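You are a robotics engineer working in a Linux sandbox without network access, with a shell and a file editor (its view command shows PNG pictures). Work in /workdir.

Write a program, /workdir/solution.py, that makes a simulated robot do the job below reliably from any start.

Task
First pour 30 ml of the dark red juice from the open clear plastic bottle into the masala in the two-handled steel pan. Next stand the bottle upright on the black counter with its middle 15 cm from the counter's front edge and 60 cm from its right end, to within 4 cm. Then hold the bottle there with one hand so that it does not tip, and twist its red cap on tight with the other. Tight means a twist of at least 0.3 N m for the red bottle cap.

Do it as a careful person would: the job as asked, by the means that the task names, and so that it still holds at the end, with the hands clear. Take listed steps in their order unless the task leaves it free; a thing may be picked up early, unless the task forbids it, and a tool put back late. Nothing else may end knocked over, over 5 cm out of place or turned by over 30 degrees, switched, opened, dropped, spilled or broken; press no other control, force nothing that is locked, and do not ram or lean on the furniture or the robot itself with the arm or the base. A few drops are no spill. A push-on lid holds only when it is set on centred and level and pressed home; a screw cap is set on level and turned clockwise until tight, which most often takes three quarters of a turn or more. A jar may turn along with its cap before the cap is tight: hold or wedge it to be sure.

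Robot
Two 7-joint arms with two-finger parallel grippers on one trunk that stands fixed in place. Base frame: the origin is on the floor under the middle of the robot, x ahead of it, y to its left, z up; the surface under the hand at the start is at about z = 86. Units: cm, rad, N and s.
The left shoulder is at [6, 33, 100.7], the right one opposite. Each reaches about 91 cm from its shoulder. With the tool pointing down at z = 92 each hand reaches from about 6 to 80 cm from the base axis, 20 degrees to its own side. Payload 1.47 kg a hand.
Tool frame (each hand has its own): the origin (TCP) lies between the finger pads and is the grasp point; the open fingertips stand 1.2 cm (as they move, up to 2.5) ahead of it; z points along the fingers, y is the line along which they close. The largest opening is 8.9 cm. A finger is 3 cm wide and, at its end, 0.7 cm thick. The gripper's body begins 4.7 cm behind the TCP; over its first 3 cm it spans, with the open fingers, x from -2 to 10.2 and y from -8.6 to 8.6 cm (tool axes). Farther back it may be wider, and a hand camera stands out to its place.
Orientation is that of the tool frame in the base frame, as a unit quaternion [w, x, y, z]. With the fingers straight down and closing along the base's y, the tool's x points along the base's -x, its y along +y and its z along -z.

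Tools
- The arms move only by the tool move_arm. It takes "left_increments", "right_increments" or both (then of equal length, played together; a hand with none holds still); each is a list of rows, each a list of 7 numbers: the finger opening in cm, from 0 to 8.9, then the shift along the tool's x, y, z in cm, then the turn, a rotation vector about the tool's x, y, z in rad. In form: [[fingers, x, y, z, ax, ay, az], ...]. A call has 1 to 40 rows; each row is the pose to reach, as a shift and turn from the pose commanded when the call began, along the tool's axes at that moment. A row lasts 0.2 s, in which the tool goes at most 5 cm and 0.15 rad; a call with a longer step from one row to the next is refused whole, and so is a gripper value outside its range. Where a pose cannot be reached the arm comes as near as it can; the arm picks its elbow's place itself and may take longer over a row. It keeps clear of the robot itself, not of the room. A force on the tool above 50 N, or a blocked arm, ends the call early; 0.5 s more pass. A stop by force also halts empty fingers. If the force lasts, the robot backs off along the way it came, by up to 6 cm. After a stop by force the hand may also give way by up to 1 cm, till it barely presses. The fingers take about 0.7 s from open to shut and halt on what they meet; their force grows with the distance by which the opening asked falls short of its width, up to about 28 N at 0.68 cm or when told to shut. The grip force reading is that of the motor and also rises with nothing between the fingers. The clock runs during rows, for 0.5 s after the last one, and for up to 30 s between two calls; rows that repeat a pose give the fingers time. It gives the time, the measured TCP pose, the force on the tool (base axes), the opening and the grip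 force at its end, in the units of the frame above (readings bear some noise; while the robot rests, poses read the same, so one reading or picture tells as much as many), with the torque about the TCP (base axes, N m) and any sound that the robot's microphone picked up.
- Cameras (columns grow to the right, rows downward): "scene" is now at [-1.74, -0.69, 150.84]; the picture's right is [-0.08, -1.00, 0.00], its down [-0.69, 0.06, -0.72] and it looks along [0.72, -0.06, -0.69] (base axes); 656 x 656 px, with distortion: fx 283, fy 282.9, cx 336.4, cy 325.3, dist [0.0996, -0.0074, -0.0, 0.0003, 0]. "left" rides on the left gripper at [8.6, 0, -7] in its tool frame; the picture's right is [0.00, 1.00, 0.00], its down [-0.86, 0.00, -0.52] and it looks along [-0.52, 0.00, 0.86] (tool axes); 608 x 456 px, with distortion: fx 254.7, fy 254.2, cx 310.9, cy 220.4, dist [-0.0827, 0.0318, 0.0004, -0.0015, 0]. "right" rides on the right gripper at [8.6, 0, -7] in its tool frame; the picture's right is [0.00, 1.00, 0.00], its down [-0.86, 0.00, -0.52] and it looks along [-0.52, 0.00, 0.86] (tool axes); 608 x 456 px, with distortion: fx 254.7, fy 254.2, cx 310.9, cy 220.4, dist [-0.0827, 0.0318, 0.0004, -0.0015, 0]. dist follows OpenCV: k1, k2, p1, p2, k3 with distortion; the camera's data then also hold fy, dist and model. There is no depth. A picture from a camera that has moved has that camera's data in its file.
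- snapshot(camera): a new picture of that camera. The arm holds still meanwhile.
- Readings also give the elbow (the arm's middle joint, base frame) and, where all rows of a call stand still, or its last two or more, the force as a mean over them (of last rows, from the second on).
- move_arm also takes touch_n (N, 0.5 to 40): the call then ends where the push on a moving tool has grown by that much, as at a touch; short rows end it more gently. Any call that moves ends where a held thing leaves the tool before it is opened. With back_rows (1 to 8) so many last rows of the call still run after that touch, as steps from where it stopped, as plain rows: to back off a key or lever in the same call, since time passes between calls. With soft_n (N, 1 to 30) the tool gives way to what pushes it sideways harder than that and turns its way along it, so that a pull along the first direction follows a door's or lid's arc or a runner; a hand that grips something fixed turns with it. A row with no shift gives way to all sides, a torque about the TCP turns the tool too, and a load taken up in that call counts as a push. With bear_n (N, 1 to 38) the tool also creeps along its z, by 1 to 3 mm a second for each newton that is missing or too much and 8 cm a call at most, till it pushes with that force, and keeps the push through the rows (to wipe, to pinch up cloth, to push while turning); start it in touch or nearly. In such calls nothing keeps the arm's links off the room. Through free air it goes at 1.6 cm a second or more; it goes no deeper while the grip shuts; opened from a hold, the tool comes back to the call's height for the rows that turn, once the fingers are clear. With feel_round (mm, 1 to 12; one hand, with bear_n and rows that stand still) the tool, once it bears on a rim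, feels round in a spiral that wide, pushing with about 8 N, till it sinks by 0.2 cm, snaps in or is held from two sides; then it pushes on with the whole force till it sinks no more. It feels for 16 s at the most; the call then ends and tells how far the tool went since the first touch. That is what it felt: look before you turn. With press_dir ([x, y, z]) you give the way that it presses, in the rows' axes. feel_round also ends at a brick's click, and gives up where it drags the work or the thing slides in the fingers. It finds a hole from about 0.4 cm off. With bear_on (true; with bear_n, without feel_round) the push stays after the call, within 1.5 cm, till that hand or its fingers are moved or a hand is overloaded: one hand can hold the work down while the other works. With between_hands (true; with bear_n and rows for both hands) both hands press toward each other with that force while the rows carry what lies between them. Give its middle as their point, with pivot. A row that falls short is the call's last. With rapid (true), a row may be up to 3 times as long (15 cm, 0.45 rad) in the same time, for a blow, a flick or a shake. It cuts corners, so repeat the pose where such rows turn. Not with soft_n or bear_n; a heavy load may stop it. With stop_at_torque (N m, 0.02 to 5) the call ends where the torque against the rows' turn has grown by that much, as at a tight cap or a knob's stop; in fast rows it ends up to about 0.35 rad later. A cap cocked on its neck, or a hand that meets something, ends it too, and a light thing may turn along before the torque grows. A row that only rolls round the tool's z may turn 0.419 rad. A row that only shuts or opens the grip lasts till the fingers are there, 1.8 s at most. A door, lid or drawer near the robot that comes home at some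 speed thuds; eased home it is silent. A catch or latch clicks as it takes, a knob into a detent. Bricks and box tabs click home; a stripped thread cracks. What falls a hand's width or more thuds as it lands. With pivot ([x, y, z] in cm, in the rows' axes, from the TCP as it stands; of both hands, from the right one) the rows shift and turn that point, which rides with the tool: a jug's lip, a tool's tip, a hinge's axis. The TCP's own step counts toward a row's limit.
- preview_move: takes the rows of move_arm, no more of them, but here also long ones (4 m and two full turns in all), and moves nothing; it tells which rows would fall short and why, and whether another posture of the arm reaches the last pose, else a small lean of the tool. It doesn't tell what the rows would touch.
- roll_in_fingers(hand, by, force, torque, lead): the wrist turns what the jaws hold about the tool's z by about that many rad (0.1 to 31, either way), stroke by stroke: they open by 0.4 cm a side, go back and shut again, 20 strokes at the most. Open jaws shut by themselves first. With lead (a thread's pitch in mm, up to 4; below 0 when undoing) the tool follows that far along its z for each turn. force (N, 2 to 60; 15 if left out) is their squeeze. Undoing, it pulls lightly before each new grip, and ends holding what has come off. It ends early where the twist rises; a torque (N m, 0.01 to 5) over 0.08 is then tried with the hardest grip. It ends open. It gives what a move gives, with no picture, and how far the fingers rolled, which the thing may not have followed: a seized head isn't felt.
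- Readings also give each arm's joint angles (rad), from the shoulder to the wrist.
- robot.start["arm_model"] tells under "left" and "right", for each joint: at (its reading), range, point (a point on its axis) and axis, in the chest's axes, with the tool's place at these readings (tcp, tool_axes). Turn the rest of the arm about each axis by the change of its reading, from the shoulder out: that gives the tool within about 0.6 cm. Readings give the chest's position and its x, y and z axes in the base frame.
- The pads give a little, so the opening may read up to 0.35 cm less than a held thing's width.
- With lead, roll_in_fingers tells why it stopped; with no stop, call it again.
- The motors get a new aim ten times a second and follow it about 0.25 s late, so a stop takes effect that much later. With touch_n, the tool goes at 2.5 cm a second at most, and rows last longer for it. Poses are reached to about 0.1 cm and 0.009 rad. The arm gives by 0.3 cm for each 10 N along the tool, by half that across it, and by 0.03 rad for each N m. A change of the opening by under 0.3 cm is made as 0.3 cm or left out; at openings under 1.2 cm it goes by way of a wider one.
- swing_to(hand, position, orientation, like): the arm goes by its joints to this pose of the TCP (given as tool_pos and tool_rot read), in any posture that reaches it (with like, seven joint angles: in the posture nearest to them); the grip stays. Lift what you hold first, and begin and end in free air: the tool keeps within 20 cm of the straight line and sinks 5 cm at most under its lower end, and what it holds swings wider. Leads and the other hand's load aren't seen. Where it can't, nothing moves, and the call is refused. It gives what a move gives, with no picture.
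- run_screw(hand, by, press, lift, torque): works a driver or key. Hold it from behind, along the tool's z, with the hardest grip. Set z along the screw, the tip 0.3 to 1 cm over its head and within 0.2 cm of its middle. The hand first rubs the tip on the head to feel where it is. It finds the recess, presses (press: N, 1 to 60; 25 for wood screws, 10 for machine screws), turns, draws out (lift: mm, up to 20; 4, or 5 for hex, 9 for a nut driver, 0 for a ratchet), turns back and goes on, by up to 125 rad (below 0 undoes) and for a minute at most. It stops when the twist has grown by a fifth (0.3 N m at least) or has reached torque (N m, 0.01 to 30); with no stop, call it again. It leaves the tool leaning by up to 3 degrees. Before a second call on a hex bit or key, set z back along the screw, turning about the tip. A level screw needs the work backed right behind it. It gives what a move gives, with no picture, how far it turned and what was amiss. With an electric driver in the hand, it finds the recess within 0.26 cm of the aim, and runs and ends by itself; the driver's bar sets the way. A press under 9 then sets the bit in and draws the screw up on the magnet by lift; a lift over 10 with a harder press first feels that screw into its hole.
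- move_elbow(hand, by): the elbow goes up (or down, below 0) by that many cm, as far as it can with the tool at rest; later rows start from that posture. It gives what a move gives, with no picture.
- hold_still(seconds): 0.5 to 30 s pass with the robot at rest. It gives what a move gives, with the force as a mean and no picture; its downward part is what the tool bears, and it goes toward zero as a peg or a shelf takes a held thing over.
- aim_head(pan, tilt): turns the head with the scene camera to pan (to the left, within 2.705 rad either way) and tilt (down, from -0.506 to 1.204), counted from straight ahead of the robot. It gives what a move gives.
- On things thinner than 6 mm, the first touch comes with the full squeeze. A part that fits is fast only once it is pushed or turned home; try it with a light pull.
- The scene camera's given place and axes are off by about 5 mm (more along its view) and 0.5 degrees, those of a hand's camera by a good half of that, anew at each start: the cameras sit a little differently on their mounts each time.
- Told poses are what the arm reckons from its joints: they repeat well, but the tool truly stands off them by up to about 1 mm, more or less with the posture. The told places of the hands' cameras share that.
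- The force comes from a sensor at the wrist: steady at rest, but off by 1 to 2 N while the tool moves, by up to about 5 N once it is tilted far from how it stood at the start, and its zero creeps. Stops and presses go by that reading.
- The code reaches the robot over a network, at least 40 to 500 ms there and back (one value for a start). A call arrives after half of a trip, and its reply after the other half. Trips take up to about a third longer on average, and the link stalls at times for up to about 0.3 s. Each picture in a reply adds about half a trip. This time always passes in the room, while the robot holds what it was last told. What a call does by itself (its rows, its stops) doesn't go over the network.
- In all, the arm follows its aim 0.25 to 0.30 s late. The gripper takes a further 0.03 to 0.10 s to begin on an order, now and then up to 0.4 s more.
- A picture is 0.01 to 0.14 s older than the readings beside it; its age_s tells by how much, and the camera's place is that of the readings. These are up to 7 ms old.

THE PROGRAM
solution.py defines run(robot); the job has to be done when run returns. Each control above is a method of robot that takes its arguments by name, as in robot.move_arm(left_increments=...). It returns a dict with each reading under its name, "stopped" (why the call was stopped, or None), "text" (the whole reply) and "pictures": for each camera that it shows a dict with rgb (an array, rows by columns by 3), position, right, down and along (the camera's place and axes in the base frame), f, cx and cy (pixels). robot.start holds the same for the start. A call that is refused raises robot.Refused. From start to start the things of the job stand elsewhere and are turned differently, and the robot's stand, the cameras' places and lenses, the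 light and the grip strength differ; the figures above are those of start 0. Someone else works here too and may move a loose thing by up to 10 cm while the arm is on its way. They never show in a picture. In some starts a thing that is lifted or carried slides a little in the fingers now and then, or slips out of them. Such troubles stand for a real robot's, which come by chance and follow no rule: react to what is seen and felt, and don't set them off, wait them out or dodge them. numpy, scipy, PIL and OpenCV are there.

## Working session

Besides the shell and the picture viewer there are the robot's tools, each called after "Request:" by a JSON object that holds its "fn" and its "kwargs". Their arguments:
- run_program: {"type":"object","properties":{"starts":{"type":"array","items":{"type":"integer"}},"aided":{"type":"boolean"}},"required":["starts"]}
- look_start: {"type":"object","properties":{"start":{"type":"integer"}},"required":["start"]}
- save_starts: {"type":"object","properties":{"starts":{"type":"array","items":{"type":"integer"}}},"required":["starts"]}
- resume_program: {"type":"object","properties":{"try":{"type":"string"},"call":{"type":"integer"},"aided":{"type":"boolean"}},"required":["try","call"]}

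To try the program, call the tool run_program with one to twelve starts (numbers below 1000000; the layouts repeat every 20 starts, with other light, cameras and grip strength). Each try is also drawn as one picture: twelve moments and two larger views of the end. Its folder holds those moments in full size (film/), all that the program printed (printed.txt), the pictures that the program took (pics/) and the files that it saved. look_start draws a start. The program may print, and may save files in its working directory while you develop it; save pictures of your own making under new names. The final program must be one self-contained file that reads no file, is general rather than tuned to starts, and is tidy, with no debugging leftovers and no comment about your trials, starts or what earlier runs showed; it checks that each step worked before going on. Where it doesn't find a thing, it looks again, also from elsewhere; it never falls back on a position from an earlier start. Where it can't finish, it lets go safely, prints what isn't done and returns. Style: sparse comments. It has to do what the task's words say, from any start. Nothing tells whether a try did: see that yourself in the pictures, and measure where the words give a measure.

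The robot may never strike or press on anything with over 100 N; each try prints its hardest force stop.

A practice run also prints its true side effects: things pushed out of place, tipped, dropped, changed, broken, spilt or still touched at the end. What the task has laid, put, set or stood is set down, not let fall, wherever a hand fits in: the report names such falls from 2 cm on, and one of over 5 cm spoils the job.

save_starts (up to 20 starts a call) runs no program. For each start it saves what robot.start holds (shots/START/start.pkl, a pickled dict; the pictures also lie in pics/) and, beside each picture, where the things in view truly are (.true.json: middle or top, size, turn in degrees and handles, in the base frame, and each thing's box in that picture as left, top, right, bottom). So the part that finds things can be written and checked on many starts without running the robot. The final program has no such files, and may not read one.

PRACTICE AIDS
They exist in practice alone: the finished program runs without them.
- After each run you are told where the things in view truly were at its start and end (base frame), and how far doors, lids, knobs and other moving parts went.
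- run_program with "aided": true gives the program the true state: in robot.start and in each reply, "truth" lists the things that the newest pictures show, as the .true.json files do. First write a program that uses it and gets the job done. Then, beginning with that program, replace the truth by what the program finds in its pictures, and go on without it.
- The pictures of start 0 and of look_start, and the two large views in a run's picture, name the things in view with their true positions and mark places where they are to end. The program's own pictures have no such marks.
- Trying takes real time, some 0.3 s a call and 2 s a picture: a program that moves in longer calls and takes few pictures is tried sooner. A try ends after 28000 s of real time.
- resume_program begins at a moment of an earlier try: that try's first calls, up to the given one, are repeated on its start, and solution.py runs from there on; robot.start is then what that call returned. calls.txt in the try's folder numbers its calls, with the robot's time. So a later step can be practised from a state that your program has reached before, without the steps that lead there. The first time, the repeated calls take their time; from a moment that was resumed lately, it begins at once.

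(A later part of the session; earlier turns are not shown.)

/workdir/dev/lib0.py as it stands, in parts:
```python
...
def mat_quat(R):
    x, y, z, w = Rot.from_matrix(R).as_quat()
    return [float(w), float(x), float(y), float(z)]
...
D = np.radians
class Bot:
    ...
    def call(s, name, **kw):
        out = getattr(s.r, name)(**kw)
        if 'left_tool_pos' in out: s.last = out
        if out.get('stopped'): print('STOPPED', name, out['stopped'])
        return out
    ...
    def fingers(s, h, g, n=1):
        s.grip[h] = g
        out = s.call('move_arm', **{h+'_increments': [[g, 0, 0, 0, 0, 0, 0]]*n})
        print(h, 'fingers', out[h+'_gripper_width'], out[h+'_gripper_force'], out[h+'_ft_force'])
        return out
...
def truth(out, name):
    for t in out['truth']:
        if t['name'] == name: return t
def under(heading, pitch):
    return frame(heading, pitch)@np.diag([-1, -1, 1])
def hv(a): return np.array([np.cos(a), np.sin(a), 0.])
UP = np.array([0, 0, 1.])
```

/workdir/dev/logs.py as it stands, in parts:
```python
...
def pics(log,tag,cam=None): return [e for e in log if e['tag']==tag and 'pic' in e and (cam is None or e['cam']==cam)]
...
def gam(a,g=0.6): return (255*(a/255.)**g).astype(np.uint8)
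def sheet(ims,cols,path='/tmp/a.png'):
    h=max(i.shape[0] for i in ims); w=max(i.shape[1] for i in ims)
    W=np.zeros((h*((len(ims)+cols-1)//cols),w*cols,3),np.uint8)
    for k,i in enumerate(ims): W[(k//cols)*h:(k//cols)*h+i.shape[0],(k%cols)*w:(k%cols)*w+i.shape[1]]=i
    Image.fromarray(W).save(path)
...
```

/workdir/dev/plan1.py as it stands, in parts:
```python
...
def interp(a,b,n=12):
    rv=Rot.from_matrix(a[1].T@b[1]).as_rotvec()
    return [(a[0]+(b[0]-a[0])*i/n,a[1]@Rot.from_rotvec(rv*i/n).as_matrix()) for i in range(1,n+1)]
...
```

View /tmp/a.png

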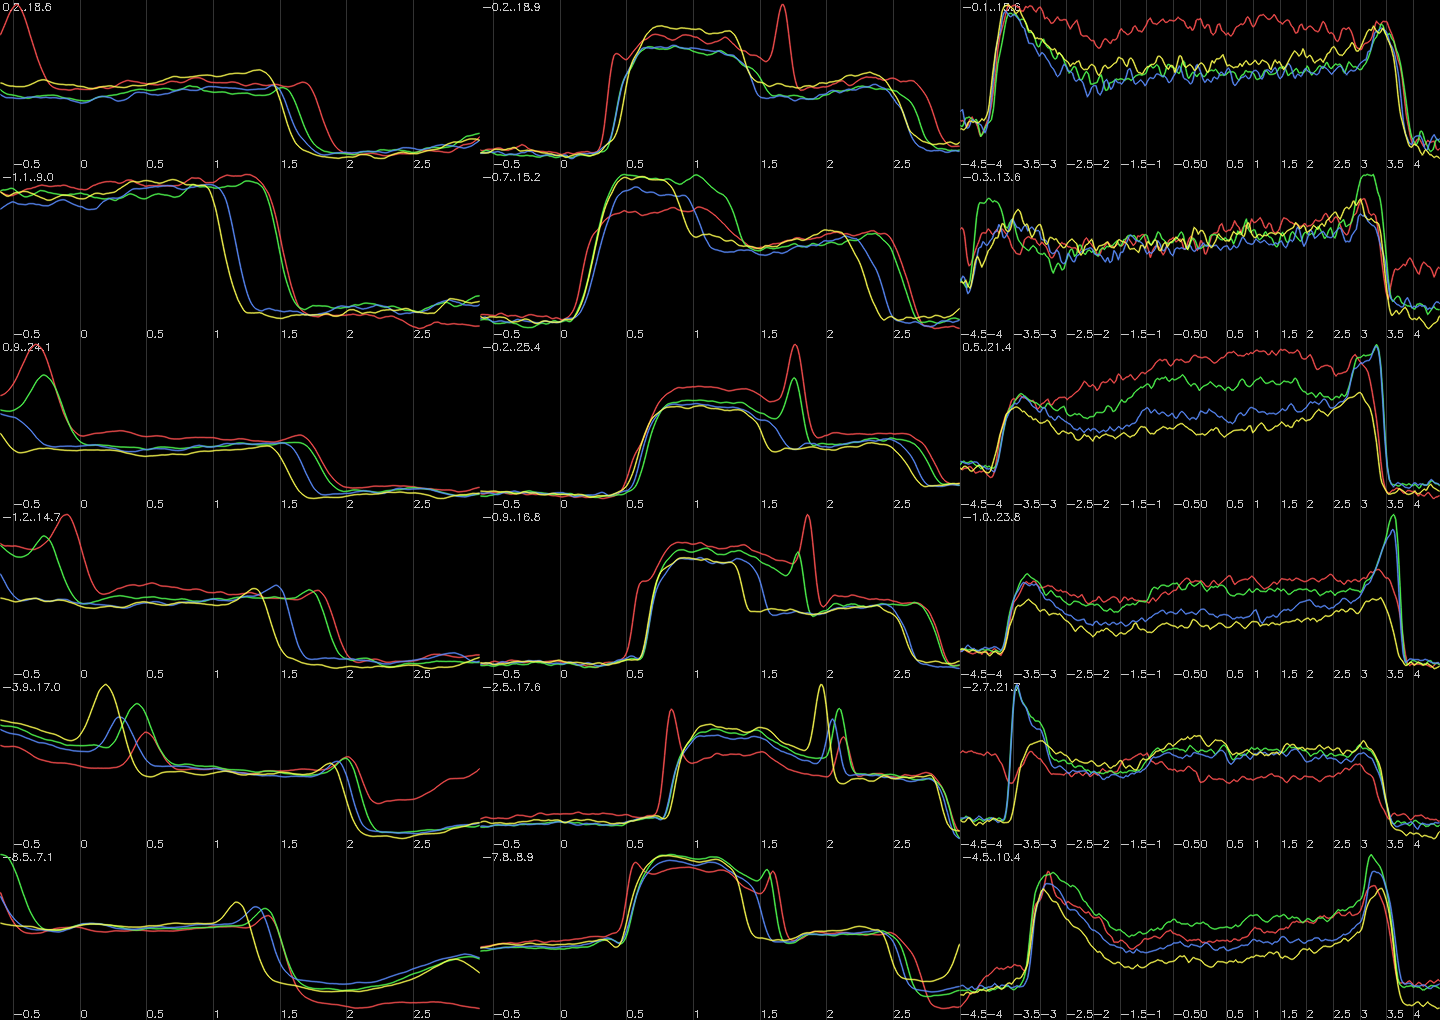

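```bash
cd /workdir/dev; sed -i "s/if out.get('stopped'): print('STOPPED', name, out\['stopped'\])/if out.get('stopped') and 'as was asked' not in out['stopped']: print('STOPPED', name, out['stopped'])/; s/^        print(h, 'fingers'.*//" lib0.py
cat > e5.py <<'E'
def run(robot):
    b = Bot(robot); LOG = []
    seed = int(abs(robot.start['left_tool_pos'][0]*100+robot.start['right_tool_pos'][1]*100)); rng = np.random.default_rng(seed)
    grip = 5.8
    def weigh(s=1.5):
        return b.call('hold_still', seconds=s)['left_mean force'][2]
    def look(tag, c='left', name='clear bottle'):
        o = b.call('snapshot', camera=c); t = truth(o, name)
        LOG.append(dict(tag=tag, cam=c, pic=o['pictures'][c], truth=o['truth'], left=b.pose('left'), right=b.pose('right'), t=b.last['time']))
        return t
    def go(h, way, **kw):
        rows = b.rows(h, way, kw.pop('v', 4.5), kw.pop('w', 0.14), kw.pop('grip', None))
        return b.call('move_arm', **{h+'_increments': rows}, **kw)
    try:
        go('right', [([42, -32, 120], under(D(0), D(108)))])
        b.call('swing_to', hand='left', position=[38, 34, 113], orientation=mat_quat(under(D(-90), D(25))), like=[0,-0.29,0.07,2.69,1.0,1.4,0.8])
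        b.call('aim_head', pan=0.0, tilt=0.8)
        t = look('survey', 'scene'); look('survey', 'right'); look('survey', 'left')
        T = LOG[0]['truth']; P = np.array([x for x in T if x['name'] == 'kadai pan'][0]['centre'])
        goal = np.array([P[0]-28.4, P[1]-24, 86]); spot = goal+[0, 13, 0]
        def foot(t): return np.array([t['centre'][0], t['centre'][1], 86.])
        B = foot(t)
        hd = D(np.interp(B[0], [36, 52], [-90, -55])); R = under(hd, D(25)); h = hv(hd)
        H = 8.7
        go('left', [(B + 24*UP - 24*h, R)]); B = foot(look('hover'))
        go('left', [(B + 11*UP - 14*h, R)]); B = foot(look('pre'))
        go('left', [(B + H*UP - 8*h, R)]); B = foot(look('near'))
        go('left', [(B + H*UP - 0.3*h, R)], v=2.5); look('first')
        b.fingers('left', grip, 2)
        p, R = b.pose('left')
        R = under(D(-70), D(25)); h = hv(D(-70)); G = spot + H*UP - 0.3*h
        go('left', [(p+3*UP, b.pose('left')[1]), (G+3*UP, R)])
        hp = D(-45); Rp = under(hp, D(25)); m = hv(hp + np.pi/2)
        lip_t = Rp.T@((16.3-H)*UP + 1.5*m + 0.3*hv(hp))
        L = np.array([P[0], P[1], 103.]) - 1.0*m
        def pose(th):
            Q = Rot.from_rotvec(-hv(hp)*D(th)).as_matrix()@Rp
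            return L + max(0, (80-th)/80)*14*UP - Q@lip_t, Q
        def angle():
            return np.degrees(np.arccos((b.pose('left')[1]@Rp.T@UP)[2]))
        th = 99+rng.uniform(0, 2.5)
        for k in range(5):
            go('left', [(G + 3.5*UP, R)]); look('inhand')
            go('left', [(G - 0.8*UP, R)], v=0.4, touch_n=2.5)
            b.fingers('left', 8.9, 2)
            go('left', [(G, R)]); look('level')
            W = []
            for j in range(4 if k in (0, 4) else 2):
                b.fingers('left', grip, 1)
                go('left', [(G + 0.6*UP, R)])
                b.call('hold_still', seconds=0.5)
                w0 = weigh(); b.fingers('left', 8.2, 1); W.append(round(weigh()-w0, 2))
                go('left', [(G, R)])
            print(k, W); LOG.append(dict(tag='weights', w=W))
            if k in (0, 4): look('level2')
            if k == 4: break
            b.fingers('left', grip, 2)
            go('left', [(G+12*UP, R)])
            if k == 0: look('stage', 'scene')
            go('left', [pose(0)] + [pose(t) for t in (20, 40, 60, 80, 90)])
            a0 = angle(); t0 = b.last['time']
            go('left', [pose(th)], w=0.05)
            a1 = angle(); t1 = b.last['time']
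            hold = [0.5, 2, 5, 10][rng.integers(4)]
            b.call('hold_still', seconds=hold)
            o = go('left', [pose(t) for t in (80, 60, 40, 20, 0)])
            print('POUR', round(th, 2), round(a1, 2), hold)
            LOG.append(dict(tag='pour', th=th, a0=a0, a1=a1, t0=t0, t1=t1, hold=hold, t2=o['time'], extra=False))
            th += rng.uniform(0.3, 2.0) + (2 if k == 2 else 0)
            go('left', [(G + 14*UP, R)])
        go('left', [(G-8*h, R)], v=2.5, grip=8.9); look('near')
    finally:
        pickle.dump(LOG, open('log.pkl', 'wb'))
E
cat lib0.py e5.py > ../solution.py
```

```text
(no output)
```

Request:
{"fn": "run_program", "kwargs": {"starts": [2,5,7,10,18], "aided": true}}

```text
start 2: the program ran to its end; ended at 279 s after 177 calls; force stops 0; side effects: none; picture: runs/007_start2/film.png
truly, at the start (base frame, cm): clear bottle middle [37.6, 4.4, 94.1], turned 154.0 degrees; kadai pan middle [77.4, 21.0, 90.8], turned -90.0 degrees; granite counter top [48.0, 20.0, 86.0], turned -90.0 degrees; red bottle cap middle [48.0, -17.0, 86.9], turned -90.0 degrees
truly, at the end (base frame, cm): clear bottle middle [49.8, 7.8, 94.1], turned -177.0 degrees; kadai pan middle [77.4, 21.0, 90.8], turned -90.0 degrees; granite counter top [48.0, 20.0, 86.0], turned -90.0 degrees; cumin cup middle [66.3, 0.0, 88.5], turned -90.0 degrees; mustard cup middle [70.2, 4.9, 88.5], turned -90.0 degrees; chilli cup middle [72.4, -0.9, 88.5], turned -90.0 degrees; round spice box middle [72.4, -0.9, 89.0], turned -90.0 degrees; garam masala cup middle [68.5, -5.8, 88.5], turned -90.0 degrees; coriander cup middle [76.3, 3.9, 88.5], turned -90.0 degrees; red bottle cap middle [48.0, -17.0, 86.9], turned -90.0 degrees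; black pepper cup middle [74.6, -6.7, 88.4], turned -90.0 degrees; turmeric cup middle [78.5, -1.9, 88.5], turned -90.0 degrees; spice spoon middle [78.7, -3.1, 90.7], turned -110.0 degrees; blue work mat middle [83.4, 26.7, 86.1], turned -90.0 degrees; large fish steak middle [79.8, 39.7, 87.1]; fish head middle [75.7, 45.5, 87.7]
0 [0.78, 0.84, 0.83, 0.83]
POUR 101.39 101.31 0.5
1 [0.66, 0.63]
POUR 103.06 103.22 10
2 [0.48, 0.61]
POUR 104.0 103.75 10
3 [0.44, 0.43]
POUR 106.91 106.95 2
4 [0.39, 0.4, 0.4, 0.42]

start 5: the program ran to its end; ended at 301 s after 177 calls; force stops 0; side effects: none; picture: runs/007_start5/film.png
truly, at the start (base frame, cm): clear bottle middle [46.4, 6.4, 94.1], turned 71.0 degrees; kadai pan middle [77.4, 16.0, 90.8], turned -90.0 degrees; granite counter top [48.0, 15.0, 86.0], turned -90.0 degrees; red bottle cap middle [48.0, -22.0, 86.9], turned -90.0 degrees
truly, at the end (base frame, cm): clear bottle middle [49.6, 3.5, 94.1], turned 64.0 degrees; kadai pan middle [77.4, 16.0, 90.8], turned -90.0 degrees; granite counter top [48.0, 15.0, 86.0], turned -90.0 degrees; cumin cup middle [66.3, -5.0, 88.5], turned -90.0 degrees; mustard cup middle [70.2, -0.1, 88.5], turned -90.0 degrees; chilli cup middle [72.4, -5.9, 88.5], turned -90.0 degrees; round spice box middle [72.4, -6.0, 89.0], turned -90.0 degrees; garam masala cup middle [68.5, -10.8, 88.5], turned -90.0 degrees; coriander cup middle [76.3, -1.1, 88.5], turned -90.0 degrees; red bottle cap middle [48.0, -22.0, 86.9], turned -90.0 degrees; black pepper cup middle [74.6, -11.8, 88.4], turned -90.0 degrees; turmeric cup middle [78.5, -6.9, 88.5], turned -90.0 degrees; spice spoon middle [78.7, -8.2, 90.7], turned -110.0 degrees; blue work mat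 middle [83.4, 21.7, 86.1], turned -90.0 degrees; large fish steak middle [79.9, 34.7, 87.1]; fish head middle [75.7, 40.5, 87.7]
0 [0.75, 0.7, 0.8, 0.71]
POUR 99.53 99.29 10
1 [0.59, 0.51]
POUR 101.5 101.6 10
2 [0.55, 0.51]
POUR 102.0 101.78 2
3 [0.51, 0.52]
POUR 104.45 104.97 10
4 [0.48, 0.42, 0.43, 0.45]

start 7: the program ran to its end; ended at 264 s after 177 calls; force stops 0; side effects: none; picture: runs/007_start7/film.png
truly, at the start (base frame, cm): clear bottle middle [43.2, 11.5, 94.1], turned -127.0 degrees; kadai pan middle [72.4, 26.0, 90.8], turned -90.0 degrees; granite counter top [43.0, 25.0, 86.0], turned -90.0 degrees; red bottle cap middle [43.0, -12.0, 86.9], turned -90.0 degrees
truly, at the end (base frame, cm): clear bottle middle [44.7, 12.9, 94.1], turned -115.0 degrees; kadai pan middle [72.4, 26.0, 90.8], turned -90.0 degrees; granite counter top [43.0, 25.0, 86.0], turned -90.0 degrees; cumin cup middle [61.3, 5.0, 88.5], turned -90.0 degrees; mustard cup middle [65.2, 9.9, 88.5], turned -90.0 degrees; chilli cup middle [67.4, 4.1, 88.5], turned -90.0 degrees; round spice box middle [67.4, 4.1, 89.0], turned -90.0 degrees; garam masala cup middle [63.5, -0.8, 88.5], turned -90.0 degrees; coriander cup middle [71.3, 8.9, 88.5], turned -90.0 degrees; red bottle cap middle [43.0, -12.0, 86.9], turned -90.0 degrees; black pepper cup middle [69.6, -1.8, 88.4], turned -90.0 degrees; cucumber middle [61.6, -38.7, 87.7], turned -83.0 degrees; turmeric cup middle [73.5, 3.1, 88.5], turned -90.0 degrees; spice spoon middle [73.7, 1.9, 90.7], turned -110.0 degrees; blue work mat middle [78.4, 31.7, 86.1], turned -90.0 degrees; large fish steak middle [74.9, 44.7, 87.1]
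0 [0.97, 0.81, 0.78, 0.83]
POUR 99.66 99.93 10
1 [0.6, 0.59]
POUR 100.41 100.4 2
2 [0.59, 0.58]
POUR 101.45 101.48 2
3 [0.54, 0.54]
POUR 104.5 104.19 2
4 [0.48, 0.44, 0.45, 0.47]

start 10: the program ran to its end; ended at 278 s after 177 calls; force stops 0; side effects: none; picture: runs/007_start10/film.png
truly, at the start (base frame, cm): clear bottle middle [33.8, -2.5, 94.1], turned 60.0 degrees; kadai pan middle [72.4, 16.0, 90.8], turned -90.0 degrees; granite counter top [43.0, 15.0, 86.0], turned -90.0 degrees; red bottle cap middle [43.0, -22.0, 86.9], turned -90.0 degrees; cumin cup middle [61.3, -4.9, 88.5], turned -90.0 degrees; garam masala cup middle [63.5, -10.8, 88.5], turned -90.0 degrees; spice box lid middle [62.6, -30.1, 87.4], turned -90.0 degrees; mustard cup middle [65.2, -0.1, 88.5], turned -90.0 degrees
truly, at the end (base frame, cm): clear bottle middle [44.6, 3.1, 94.1], turned 90.0 degrees; kadai pan middle [72.4, 16.0, 90.8], turned -90.0 degrees; granite counter top [43.0, 15.0, 86.0], turned -90.0 degrees; cumin cup middle [61.3, -5.0, 88.5], turned -90.0 degrees; mustard cup middle [65.2, -0.1, 88.5], turned -90.0 degrees; chilli cup middle [67.4, -5.9, 88.5], turned -90.0 degrees; round spice box middle [67.4, -5.9, 89.0], turned -90.0 degrees; garam masala cup middle [63.5, -10.8, 88.5], turned -90.0 degrees; coriander cup middle [71.3, -1.1, 88.5], turned -90.0 degrees; red bottle cap middle [43.0, -22.0, 86.9], turned -90.0 degrees; black pepper cup middle [69.6, -11.7, 88.4], turned -90.0 degrees; turmeric cup middle [73.5, -6.9, 88.5], turned -90.0 degrees; spice spoon middle [73.7, -8.1, 90.7], turned -110.0 degrees; spice box lid middle [62.6, -30.1, 87.4], turned -90.0 degrees; blue work mat middle [78.4, 21.7,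 86.1], turned -90.0 degrees; large fish steak middle [74.8, 34.7, 87.1]
0 [0.81, 0.76, 0.76, 0.8]
POUR 100.85 100.52 2
1 [0.56, 0.62]
POUR 102.28 102.14 10
2 [0.44, 0.45]
POUR 102.92 102.68 2
3 [0.46, 0.44]
POUR 105.82 105.62 5
4 [0.4, 0.43, 0.4, 0.46]

start 18: the program ran to its end; ended at 316 s after 177 calls; force stops 0; side effects: none; picture: runs/007_start18/film.png
truly, at the start (base frame, cm): clear bottle middle [48.6, 17.8, 94.1], turned 127.0 degrees; kadai pan middle [77.4, 26.0, 90.8], turned -90.0 degrees; granite counter top [48.0, 25.0, 86.0], turned -90.0 degrees; red bottle cap middle [48.0, -12.0, 86.9], turned -90.0 degrees; cumin cup middle [66.3, 5.0, 88.5], turned -90.0 degrees; garam masala cup middle [68.5, -0.8, 88.5], turned -90.0 degrees
truly, at the end (base frame, cm): clear bottle middle [49.7, 13.0, 94.1], turned 124.0 degrees; kadai pan middle [77.4, 26.0, 90.8], turned -90.0 degrees; granite counter top [48.0, 25.0, 86.0], turned -90.0 degrees; cumin cup middle [66.3, 5.0, 88.5], turned -90.0 degrees; mustard cup middle [70.2, 9.9, 88.5], turned -90.0 degrees; chilli cup middle [72.4, 4.1, 88.5], turned -90.0 degrees; round spice box middle [72.4, 4.1, 89.0], turned -90.0 degrees; garam masala cup middle [68.5, -0.8, 88.5], turned -90.0 degrees; coriander cup middle [76.3, 8.9, 88.5], turned -90.0 degrees; red bottle cap middle [48.0, -12.0, 86.9], turned -90.0 degrees; black pepper cup middle [74.6, -1.8, 88.4], turned -90.0 degrees; turmeric cup middle [78.5, 3.1, 88.5], turned -90.0 degrees; spice spoon middle [78.7, 1.9, 90.7], turned -110.0 degrees; blue work mat middle [83.4, 31.7, 86.1], turned -90.0 degrees; large fish steak middle [79.9, 44.7, 87.1]; fish head middle [75.7, 50.5, 87.7]
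0 [0.92, 0.91, 0.85, 0.86]
POUR 101.14 100.99 0.5
1 [0.62, 0.66]
POUR 101.51 101.42 10
2 [0.51, 0.54]
POUR 102.66 102.84 0.5
3 [0.48, 0.5]
POUR 106.63 106.35 10
4 [0.42, 0.42, 0.4, 0.42]
```

```bash
cd /workdir; ls; ls dev runs; cat dev/lib0.py; cat dev/logs.py dev/vis.py dev/cam.py
```

```text
dev
pics
runs
shots
solution.py
start0
survey.py
dev:
cam.py
e1.py
e2.py
e3.py
e4.py
e5.py
kin.py
lev1.py
lib0.py
logs.py
mont.py
plan1.py
vis.py

runs:
002_start0
003_start0
004_start0
005_start0
006_start1
006_start13
006_start16
006_start4
006_start6
006_start9
007_start10
007_start18
007_start2
007_start5
007_start7
import numpy as np, cv2, pickle
from scipy.spatial.transform import Rotation as Rot

def quat_mat(q):
    return Rot.from_quat([q[1], q[2], q[3], q[0]]).as_matrix()
def mat_quat(R):
    x, y, z, w = Rot.from_matrix(R).as_quat()
    return [float(w), float(x), float(y), float(z)]
def frame(heading, pitch):
    """tool z along heading, pitched down by pitch; tool x up/forward"""
    h = np.array([np.cos(heading), np.sin(heading), 0.]); up = np.array([0, 0, 1.])
    z = h*np.cos(pitch) - up*np.sin(pitch)
    x = h*np.sin(pitch) + up*np.cos(pitch)
    return np.column_stack([x, np.cross(z, x), z])
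D = np.radians
class Bot:
    def __init__(s, robot):
        s.r = robot; s.last = robot.start
        s.grip = {h: min(8.9, s.last[h+'_gripper_width']+0.02) for h in ('left', 'right')}
    def pose(s, h):
        return np.array(s.last[h+'_tool_pos'], float), quat_mat(s.last[h+'_tool_rot'])
    def call(s, name, **kw):
        out = getattr(s.r, name)(**kw)
        if 'left_tool_pos' in out: s.last = out
        if out.get('stopped') and 'as was asked' not in out['stopped']: print('STOPPED', name, out['stopped'])
        return out
    def rows(s, h, way, v=4.0, w=0.12, grip=None):
        p0, R0 = s.pose(h); g = s.grip[h] if grip is None else grip
        s.grip[h] = g
        rows = []; pa, Ra = p0, R0
        for pb, Rb in way:
            pb = np.array(pb, float)
            rv = Rot.from_matrix(Ra.T@Rb).as_rotvec()
            n = max(1, int(np.ceil(max(np.linalg.norm(pb-pa)/v, np.linalg.norm(rv)/w))))
            for i in range(1, n+1):
                p = pa+(pb-pa)*i/n; R = Ra@Rot.from_rotvec(rv*i/n).as_matrix()
                rows.append([float(g), *map(float, R0.T@(p-p0)), *map(float, Rot.from_matrix(R0.T@R).as_rotvec())])
            pa, Ra = pb, Rb
        return rows
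    def go(s, h, p, R=None, v=4.0, w=0.12, grip=None, **kw):
        R = s.pose(h)[1] if R is None else R
        while True:
            rows = s.rows(h, [(p, R)], v, w, grip)
            out = s.call('move_arm', **{h+'_increments': rows[:40]}, **kw)
            if len(rows) <= 40 or out['stopped']: break
        q, Q = s.pose(h)
        print(h, 't', s.last['time'], 'at', q, 'err', np.round(np.linalg.norm(q-p), 2), np.round(Rot.from_matrix(Q.T@R).magnitude(), 3), 'J', s.last[h+'_joint angles'], 'elb', s.last[h+'_elbow'], 'F', s.last[h+'_ft_force'], list(out['pictures']))
        return out
    def fingers(s, h, g, n=1):
        s.grip[h] = g
        out = s.call('move_arm', **{h+'_increments': [[g, 0, 0, 0, 0, 0, 0]]*n})

        return out
    def snap(s, c):
        return s.call('snapshot', camera=c)['pictures'][c]
def truth(out, name):
    for t in out['truth']:
        if t['name'] == name: return t
def under(heading, pitch):
    return frame(heading, pitch)@np.diag([-1, -1, 1])
def hv(a): return np.array([np.cos(a), np.sin(a), 0.])
UP = np.array([0, 0, 1.])
import pickle, glob, numpy as np
from PIL import Image
def L(run): return pickle.load(open(f'/workdir/runs/{run}/log.pkl','rb'))
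def pics(log,tag,cam=None): return [e for e in log if e['tag']==tag and 'pic' in e and (cam is None or e['cam']==cam)]
def tr(e,name):
    for t in e['truth']:
        if t['name']==name: return t
def gam(a,g=0.6): return (255*(a/255.)**g).astype(np.uint8)
def sheet(ims,cols,path='/tmp/a.png'):
    h=max(i.shape[0] for i in ims); w=max(i.shape[1] for i in ims)
    W=np.zeros((h*((len(ims)+cols-1)//cols),w*cols,3),np.uint8)
    for k,i in enumerate(ims): W[(k//cols)*h:(k//cols)*h+i.shape[0],(k%cols)*w:(k%cols)*w+i.shape[1]]=i
    Image.fromarray(W).save(path)
R6=[f'006_start{i}' for i in (1,4,6,9,13,16)]
import cv2
COL=[(255,80,80),(80,255,80),(90,140,255),(255,255,80),(255,80,255),(80,255,255),(255,255,255),(255,160,60)]
def plot(curves,w=480,h=170,step=0.5,pts=False):
    im=np.zeros((h,w,3),np.uint8)
    X=np.concatenate([c[0] for c in curves]); Y=np.concatenate([c[1] for c in curves])
    x0,x1,y0,y1=np.nanmin(X),np.nanmax(X),np.nanmin(Y),np.nanmax(Y)
    for t in np.arange(np.ceil(x0/step)*step,x1,step):
        u=int((t-x0)/(x1-x0)*(w-1)); cv2.line(im,(u,0),(u,h),(50,50,50)); cv2.putText(im,f'{t:g}',(u,h-3),0,0.35,(200,200,200))
    cv2.putText(im,f'{y0:.1f}..{y1:.1f}',(2,10),0,0.35,(200,200,200))
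    for k,(x,y) in enumerate(curves):
        P=np.stack([(np.array(x)-x0)/(x1-x0)*(w-1),(h-12)-(np.nan_to_num(np.array(y),nan=y0)-y0)/(y1-y0)*(h-16)],-1)
        if pts:
            for q in P: cv2.circle(im,tuple(q.astype(int)),3,COL[k%8],-1)
        else: cv2.polylines(im,[(P*16).astype(np.int32)],False,COL[k%8],1,cv2.LINE_AA,4)
    return im
import numpy as np, cv2
from scipy.ndimage import map_coordinates, gaussian_filter1d
from scipy.optimize import least_squares
UP=np.array([0,0,1.])
def project(pic, points):
    d = np.asarray(points, float) - pic['position']
    z = np.maximum(d @ pic['along'], 0.5)
    x, y = d @ pic['right'] / z, d @ pic['down'] / z
    k1, k2, p1, p2, k3 = pic['dist']
    r2 = np.minimum(x * x + y * y, 4.0)
    g = 1 + r2 * (k1 + r2 * (k2 + r2 * k3))
    u = x * g + 2 * p1 * x * y + p2 * (r2 + 2 * x * x)
    v = y * g + p1 * (r2 + 2 * y * y) + 2 * p2 * x * y
    return np.stack([pic['f'] * u + pic['cx'], pic['fy'] * v + pic['cy']], -1)
def sample(image, uv, outside=np.nan):
    return map_coordinates(image, [uv[..., 1], uv[..., 0]], order=1, cval=outside)
def ring(centre, radius, angles):
    a = np.asarray(angles, float)
    return np.asarray(centre, float) + radius * np.stack([np.cos(a), np.sin(a), 0 * a], -1)
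def rgb(pic, blur=0.8):
    return cv2.GaussianBlur(pic['rgb'].astype(np.float32), (0, 0), blur)
import numpy as np, cv2, json
from PIL import Image
def load(path):
    path=path[:-4] if path.endswith('.png') else path
    d=json.load(open(path+'.json'))
    for k in ('position','right','down','along','dist'): d[k]=np.array(d[k],float)
    d['rgb']=np.array(Image.open(path+'.png').convert('RGB'))
    return d
def project(pic,P):
    P=np.asarray(P,float); d=P-pic['position']
    z=d@pic['along']; x=d@pic['right']/z; y=d@pic['down']/z
    k1,k2,p1,p2,k3=pic['dist']; r2=x*x+y*y; f=1+r2*(k1+r2*(k2+r2*k3))
    xd=x*f+2*p1*x*y+p2*(r2+2*x*x); yd=y*f+p1*(r2+2*y*y)+2*p2*x*y
    return np.stack([pic['f']*xd+pic['cx'],pic['fy']*yd+pic['cy']],-1)
def ortho(pic,origin,u,v,ur,vr,res):
    U,V=np.meshgrid(np.arange(ur[0],ur[1],res),np.arange(vr[0],vr[1],res if vr[1]>vr[0] else -res))
    P=np.array(origin)+U[...,None]*np.array(u)+V[...,None]*np.array(v)
    uv=project(pic,P).astype(np.float32)
    return cv2.remap(pic['rgb'],uv[...,0],uv[...,1],cv2.INTER_CUBIC)
```

```bash
cd /workdir; cat dev/e3.py; echo -----------; cat dev/e5.py
```

```text
def run(robot):
    b = Bot(robot)
    def weigh(tag, s=2):
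        o = b.call('hold_still', seconds=s)
        print(tag, o['time'], o['left_mean force'], o['left_gripper_width'], o['left_gripper_force'])
    def look(tag):
        o = b.call('snapshot', camera='left'); t = truth(o, 'clear bottle')
        print('LOOK', tag, t and (t['centre'], t['tilt']), b.last['left_tool_pos'], b.last['left_tool_rot'])
        return t
    B = np.array(truth(robot.start, 'clear bottle')['centre']); B[2] = 86
    P = np.array(truth(robot.start, 'kadai pan')['centre'])
    goal = np.array([P[0]-28.4, P[1]-24, 86])
    b.go('right', [45, -25, 118], under(D(-20), D(80)))
    hd = D(-80); R = under(hd, D(25)); h = hv(hd)
    G = B + 9*UP - 0.3*h
    o = b.call('swing_to', hand='left', position=list(G - 10*h + 16*UP), orientation=mat_quat(R), like=[0,-0.29,0.07,2.69,1.33,1.22,0.8])
    b.go('left', G - 10*h + 1*UP, R)
    t = look('pre')
    B = np.array(t['centre']); B[2] = 86; G = B + 9*UP - 0.3*h
    b.go('left', G - 10*h + 1*UP, R)
    b.go('left', G, R, v=2)
    look('open')
    b.fingers('left', 0, 3)
    look('shut')
    b.go('left', G + 3*UP, R, v=1)
    look('lifted')
    b.go('left', G + 14*UP, R)
    hp = D(-45); Rp = under(hp, D(25)); m = hv(hp + np.pi/2)
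    lip_t = Rp.T@(7.3*UP + 1.5*m + 0.3*hv(hp))
    L = np.array([P[0], P[1], 103.]) - 1.0*m
    def pose(th):
        Q = Rot.from_rotvec(-hv(hp)*D(th)).as_matrix()@Rp
        z = max(0, (80-th)/80)*14
        return L + z*UP - Q@lip_t, Q
    gp = np.array([goal[0], goal[1]+10, 86+9+4]); gR = under(D(-70), D(25))
    def gauge(tag):
        b.go('left', gp+[0,0,10], gR); b.go('left', gp, gR); weigh('gauge'); look(tag); b.go('left', gp+[0,0,10], gR)
    gauge('g0')
    for th in (90, 92, 94, 96, 98, 101, 104):
        b.go('left', *pose(0))
        b.call('move_arm', left_increments=b.rows('left', [pose(t) for t in (20, 40, 60, 80)]))
        b.go('left', *pose(th-4), w=0.05)
        weigh('before')
        b.go('left', *pose(th), w=0.02)
        for i in range(4): weigh(f'th {th}', 0.5)
        look(f'th{th}')
        b.call('move_arm', left_increments=b.rows('left', [pose(t) for t in (80, 60, 40, 20, 0)]))
        gauge(f'g{th}')
    t = look('x')
    # put down
    R = under(D(-65), D(25)); h = hv(D(-65)); G = goal + 9*UP - 0.3*h
    b.go('left', G + 10*UP, R); b.go('left', G + 4*UP, R)
    b.go('left', G - 1*UP, R, v=0.3, touch_n=3)
    b.fingers('left', 8.9, 3)
    b.go('left', G, R)
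    look('down')
    b.fingers('left', 0, 3)
    t = look('held')
    Rr = under(D(-20), D(90))
    o = b.call('snapshot', camera='right')
    C = np.array(truth(o, 'red bottle cap')['centre'])
    b.go('right', [C[0], C[1], 100], Rr, grip=6.5)
    o = b.call('snapshot', camera='right')
    C = np.array(truth(o, 'red bottle cap')['centre'])
    b.go('right', [C[0], C[1], 88.7], Rr, v=2)
    b.snap('right')
    b.fingers('right', 0, 3)
    b.go('right', [C[0], C[1], 110], Rr)
    o = b.call('snapshot', camera='right'); print(truth(o, 'red bottle cap'), b.last['right_tool_pos'])
    M = np.array(t['centre'])
    b.go('right', [M[0], M[1], 110], Rr)
    b.snap('right'); b.snap('scene')
    b.go('right', [M[0], M[1], 106], Rr)
    o = b.go('right', [M[0], M[1], 102.5], Rr, v=0.2, touch_n=4)
    print(o['text'])
    o = b.call('snapshot', camera='right'); print(truth(o, 'red bottle cap'), b.last['right_tool_pos'])
    o = b.call('roll_in_fingers', hand='right', by=12, force=30, torque=0.4, lead=3)
    print(o['text'])
    o = b.call('snapshot', camera='right'); print(truth(o, 'red bottle cap'), truth(o, 'clear bottle'))
    b.grip['right'] = 7
    b.fingers('right', 7)
    b.go('right', [M[0], M[1], 115])
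    b.fingers('left', 8.9, 3)
    b.go('left', G - 10*h + 1*UP, R)
    b.snap('left')
-----------
def run(robot):
    b = Bot(robot); LOG = []
    seed = int(abs(robot.start['left_tool_pos'][0]*100+robot.start['right_tool_pos'][1]*100)); rng = np.random.default_rng(seed)
    grip = 5.8
    def weigh(s=1.5):
        return b.call('hold_still', seconds=s)['left_mean force'][2]
    def look(tag, c='left', name='clear bottle'):
        o = b.call('snapshot', camera=c); t = truth(o, name)
        LOG.append(dict(tag=tag, cam=c, pic=o['pictures'][c], truth=o['truth'], left=b.pose('left'), right=b.pose('right'), t=b.last['time']))
        return t
    def go(h, way, **kw):
        rows = b.rows(h, way, kw.pop('v', 4.5), kw.pop('w', 0.14), kw.pop('grip', None))
        return b.call('move_arm', **{h+'_increments': rows}, **kw)
    try:
        go('right', [([42, -32, 120], under(D(0), D(108)))])
        b.call('swing_to', hand='left', position=[38, 34, 113], orientation=mat_quat(under(D(-90), D(25))), like=[0,-0.29,0.07,2.69,1.0,1.4,0.8])
        b.call('aim_head', pan=0.0, tilt=0.8)
        t = look('survey', 'scene'); look('survey', 'right'); look('survey', 'left')
        T = LOG[0]['truth']; P = np.array([x for x in T if x['name'] == 'kadai pan'][0]['centre'])
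        goal = np.array([P[0]-28.4, P[1]-24, 86]); spot = goal+[0, 13, 0]
        def foot(t): return np.array([t['centre'][0], t['centre'][1], 86.])
        B = foot(t)
        hd = D(np.interp(B[0], [36, 52], [-90, -55])); R = under(hd, D(25)); h = hv(hd)
        H = 8.7
        go('left', [(B + 24*UP - 24*h, R)]); B = foot(look('hover'))
        go('left', [(B + 11*UP - 14*h, R)]); B = foot(look('pre'))
        go('left', [(B + H*UP - 8*h, R)]); B = foot(look('near'))
        go('left', [(B + H*UP - 0.3*h, R)], v=2.5); look('first')
        b.fingers('left', grip, 2)
        p, R = b.pose('left')
        R = under(D(-70), D(25)); h = hv(D(-70)); G = spot + H*UP - 0.3*h
        go('left', [(p+3*UP, b.pose('left')[1]), (G+3*UP, R)])
        hp = D(-45); Rp = under(hp, D(25)); m = hv(hp + np.pi/2)
        lip_t = Rp.T@((16.3-H)*UP + 1.5*m + 0.3*hv(hp))
        L = np.array([P[0], P[1], 103.]) - 1.0*m
        def pose(th):
            Q = Rot.from_rotvec(-hv(hp)*D(th)).as_matrix()@Rp
            return L + max(0, (80-th)/80)*14*UP - Q@lip_t, Q
        def angle():
            return np.degrees(np.arccos((b.pose('left')[1]@Rp.T@UP)[2]))
        th = 99+rng.uniform(0, 2.5)
        for k in range(5):
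            go('left', [(G + 3.5*UP, R)]); look('inhand')
            go('left', [(G - 0.8*UP, R)], v=0.4, touch_n=2.5)
            b.fingers('left', 8.9, 2)
            go('left', [(G, R)]); look('level')
            W = []
            for j in range(4 if k in (0, 4) else 2):
                b.fingers('left', grip, 1)
                go('left', [(G + 0.6*UP, R)])
                b.call('hold_still', seconds=0.5)
                w0 = weigh(); b.fingers('left', 8.2, 1); W.append(round(weigh()-w0, 2))
                go('left', [(G, R)])
            print(k, W); LOG.append(dict(tag='weights', w=W))
            if k in (0, 4): look('level2')
            if k == 4: break
            b.fingers('left', grip, 2)
            go('left', [(G+12*UP, R)])
            if k == 0: look('stage', 'scene')
            go('left', [pose(0)] + [pose(t) for t in (20, 40, 60, 80, 90)])
            a0 = angle(); t0 = b.last['time']
            go('left', [pose(th)], w=0.05)
            a1 = angle(); t1 = b.last['time']
            hold = [0.5, 2, 5, 10][rng.integers(4)]
            b.call('hold_still', seconds=hold)
            o = go('left', [pose(t) for t in (80, 60, 40, 20, 0)])
            print('POUR', round(th, 2), round(a1, 2), hold)
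            LOG.append(dict(tag='pour', th=th, a0=a0, a1=a1, t0=t0, t1=t1, hold=hold, t2=o['time'], extra=False))
            th += rng.uniform(0.3, 2.0) + (2 if k == 2 else 0)
            go('left', [(G + 14*UP, R)])
        go('left', [(G-8*h, R)], v=2.5, grip=8.9); look('near')
    finally:
        pickle.dump(LOG, open('log.pkl', 'wb'))
```

```bash
cd /workdir/dev; cat lev1.py; cat > /tmp/v1.py <<'E'
import sys; sys.path.insert(0,'/workdir/dev')
from logs import *
ims=[]
for s in (2,5,7,10,18):
    log=L(f'007_start{s}')
    for e in pics(log,'level'):
        im=e['pic']['rgb'][::-1,::-1]
        ims.append(cv2.resize(gam(im[130:400,130:470],0.7),None,fx=0.9,fy=0.9,interpolation=cv2.INTER_AREA))
sheet(ims,5)
E
python /tmp/v1.py
```

```text
from logs import *; from vis import *
ims=[]
for i,r in enumerate(R6):
    l=L(r); C=[[],[],[]]
    for e in pics(l,'level'):
        p=e['pic']; g=rgb(p,0.6); F=g[...,0]-g[...,1]
        B=np.array(tr(e,'clear bottle')['centre']); B[2]=86
        d=B-p['position']; az=np.arctan2(d[1],d[0]); u=np.array([-np.sin(az),np.cos(az),0])
        zs=np.arange(-0.6,3,0.01)
        for k,a0 in enumerate((0,np.pi)):
            P=ring(B,3.45,az+a0+np.linspace(-.5,.5,60))[None]+zs[:,None,None]*UP
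            C[k].append((zs,np.mean(sample(F,project(p,P)),1)))
        xs=np.arange(-4.5,4.5,0.02)
        P=B+xs[:,None,None]*u+np.linspace(0.3,0.8,10)[None,:,None]*UP
        C[2].append((xs,np.mean(sample(F,project(p,P)),1)))
    ims+=[plot(c) for c in C]
sheet(ims,3)
```

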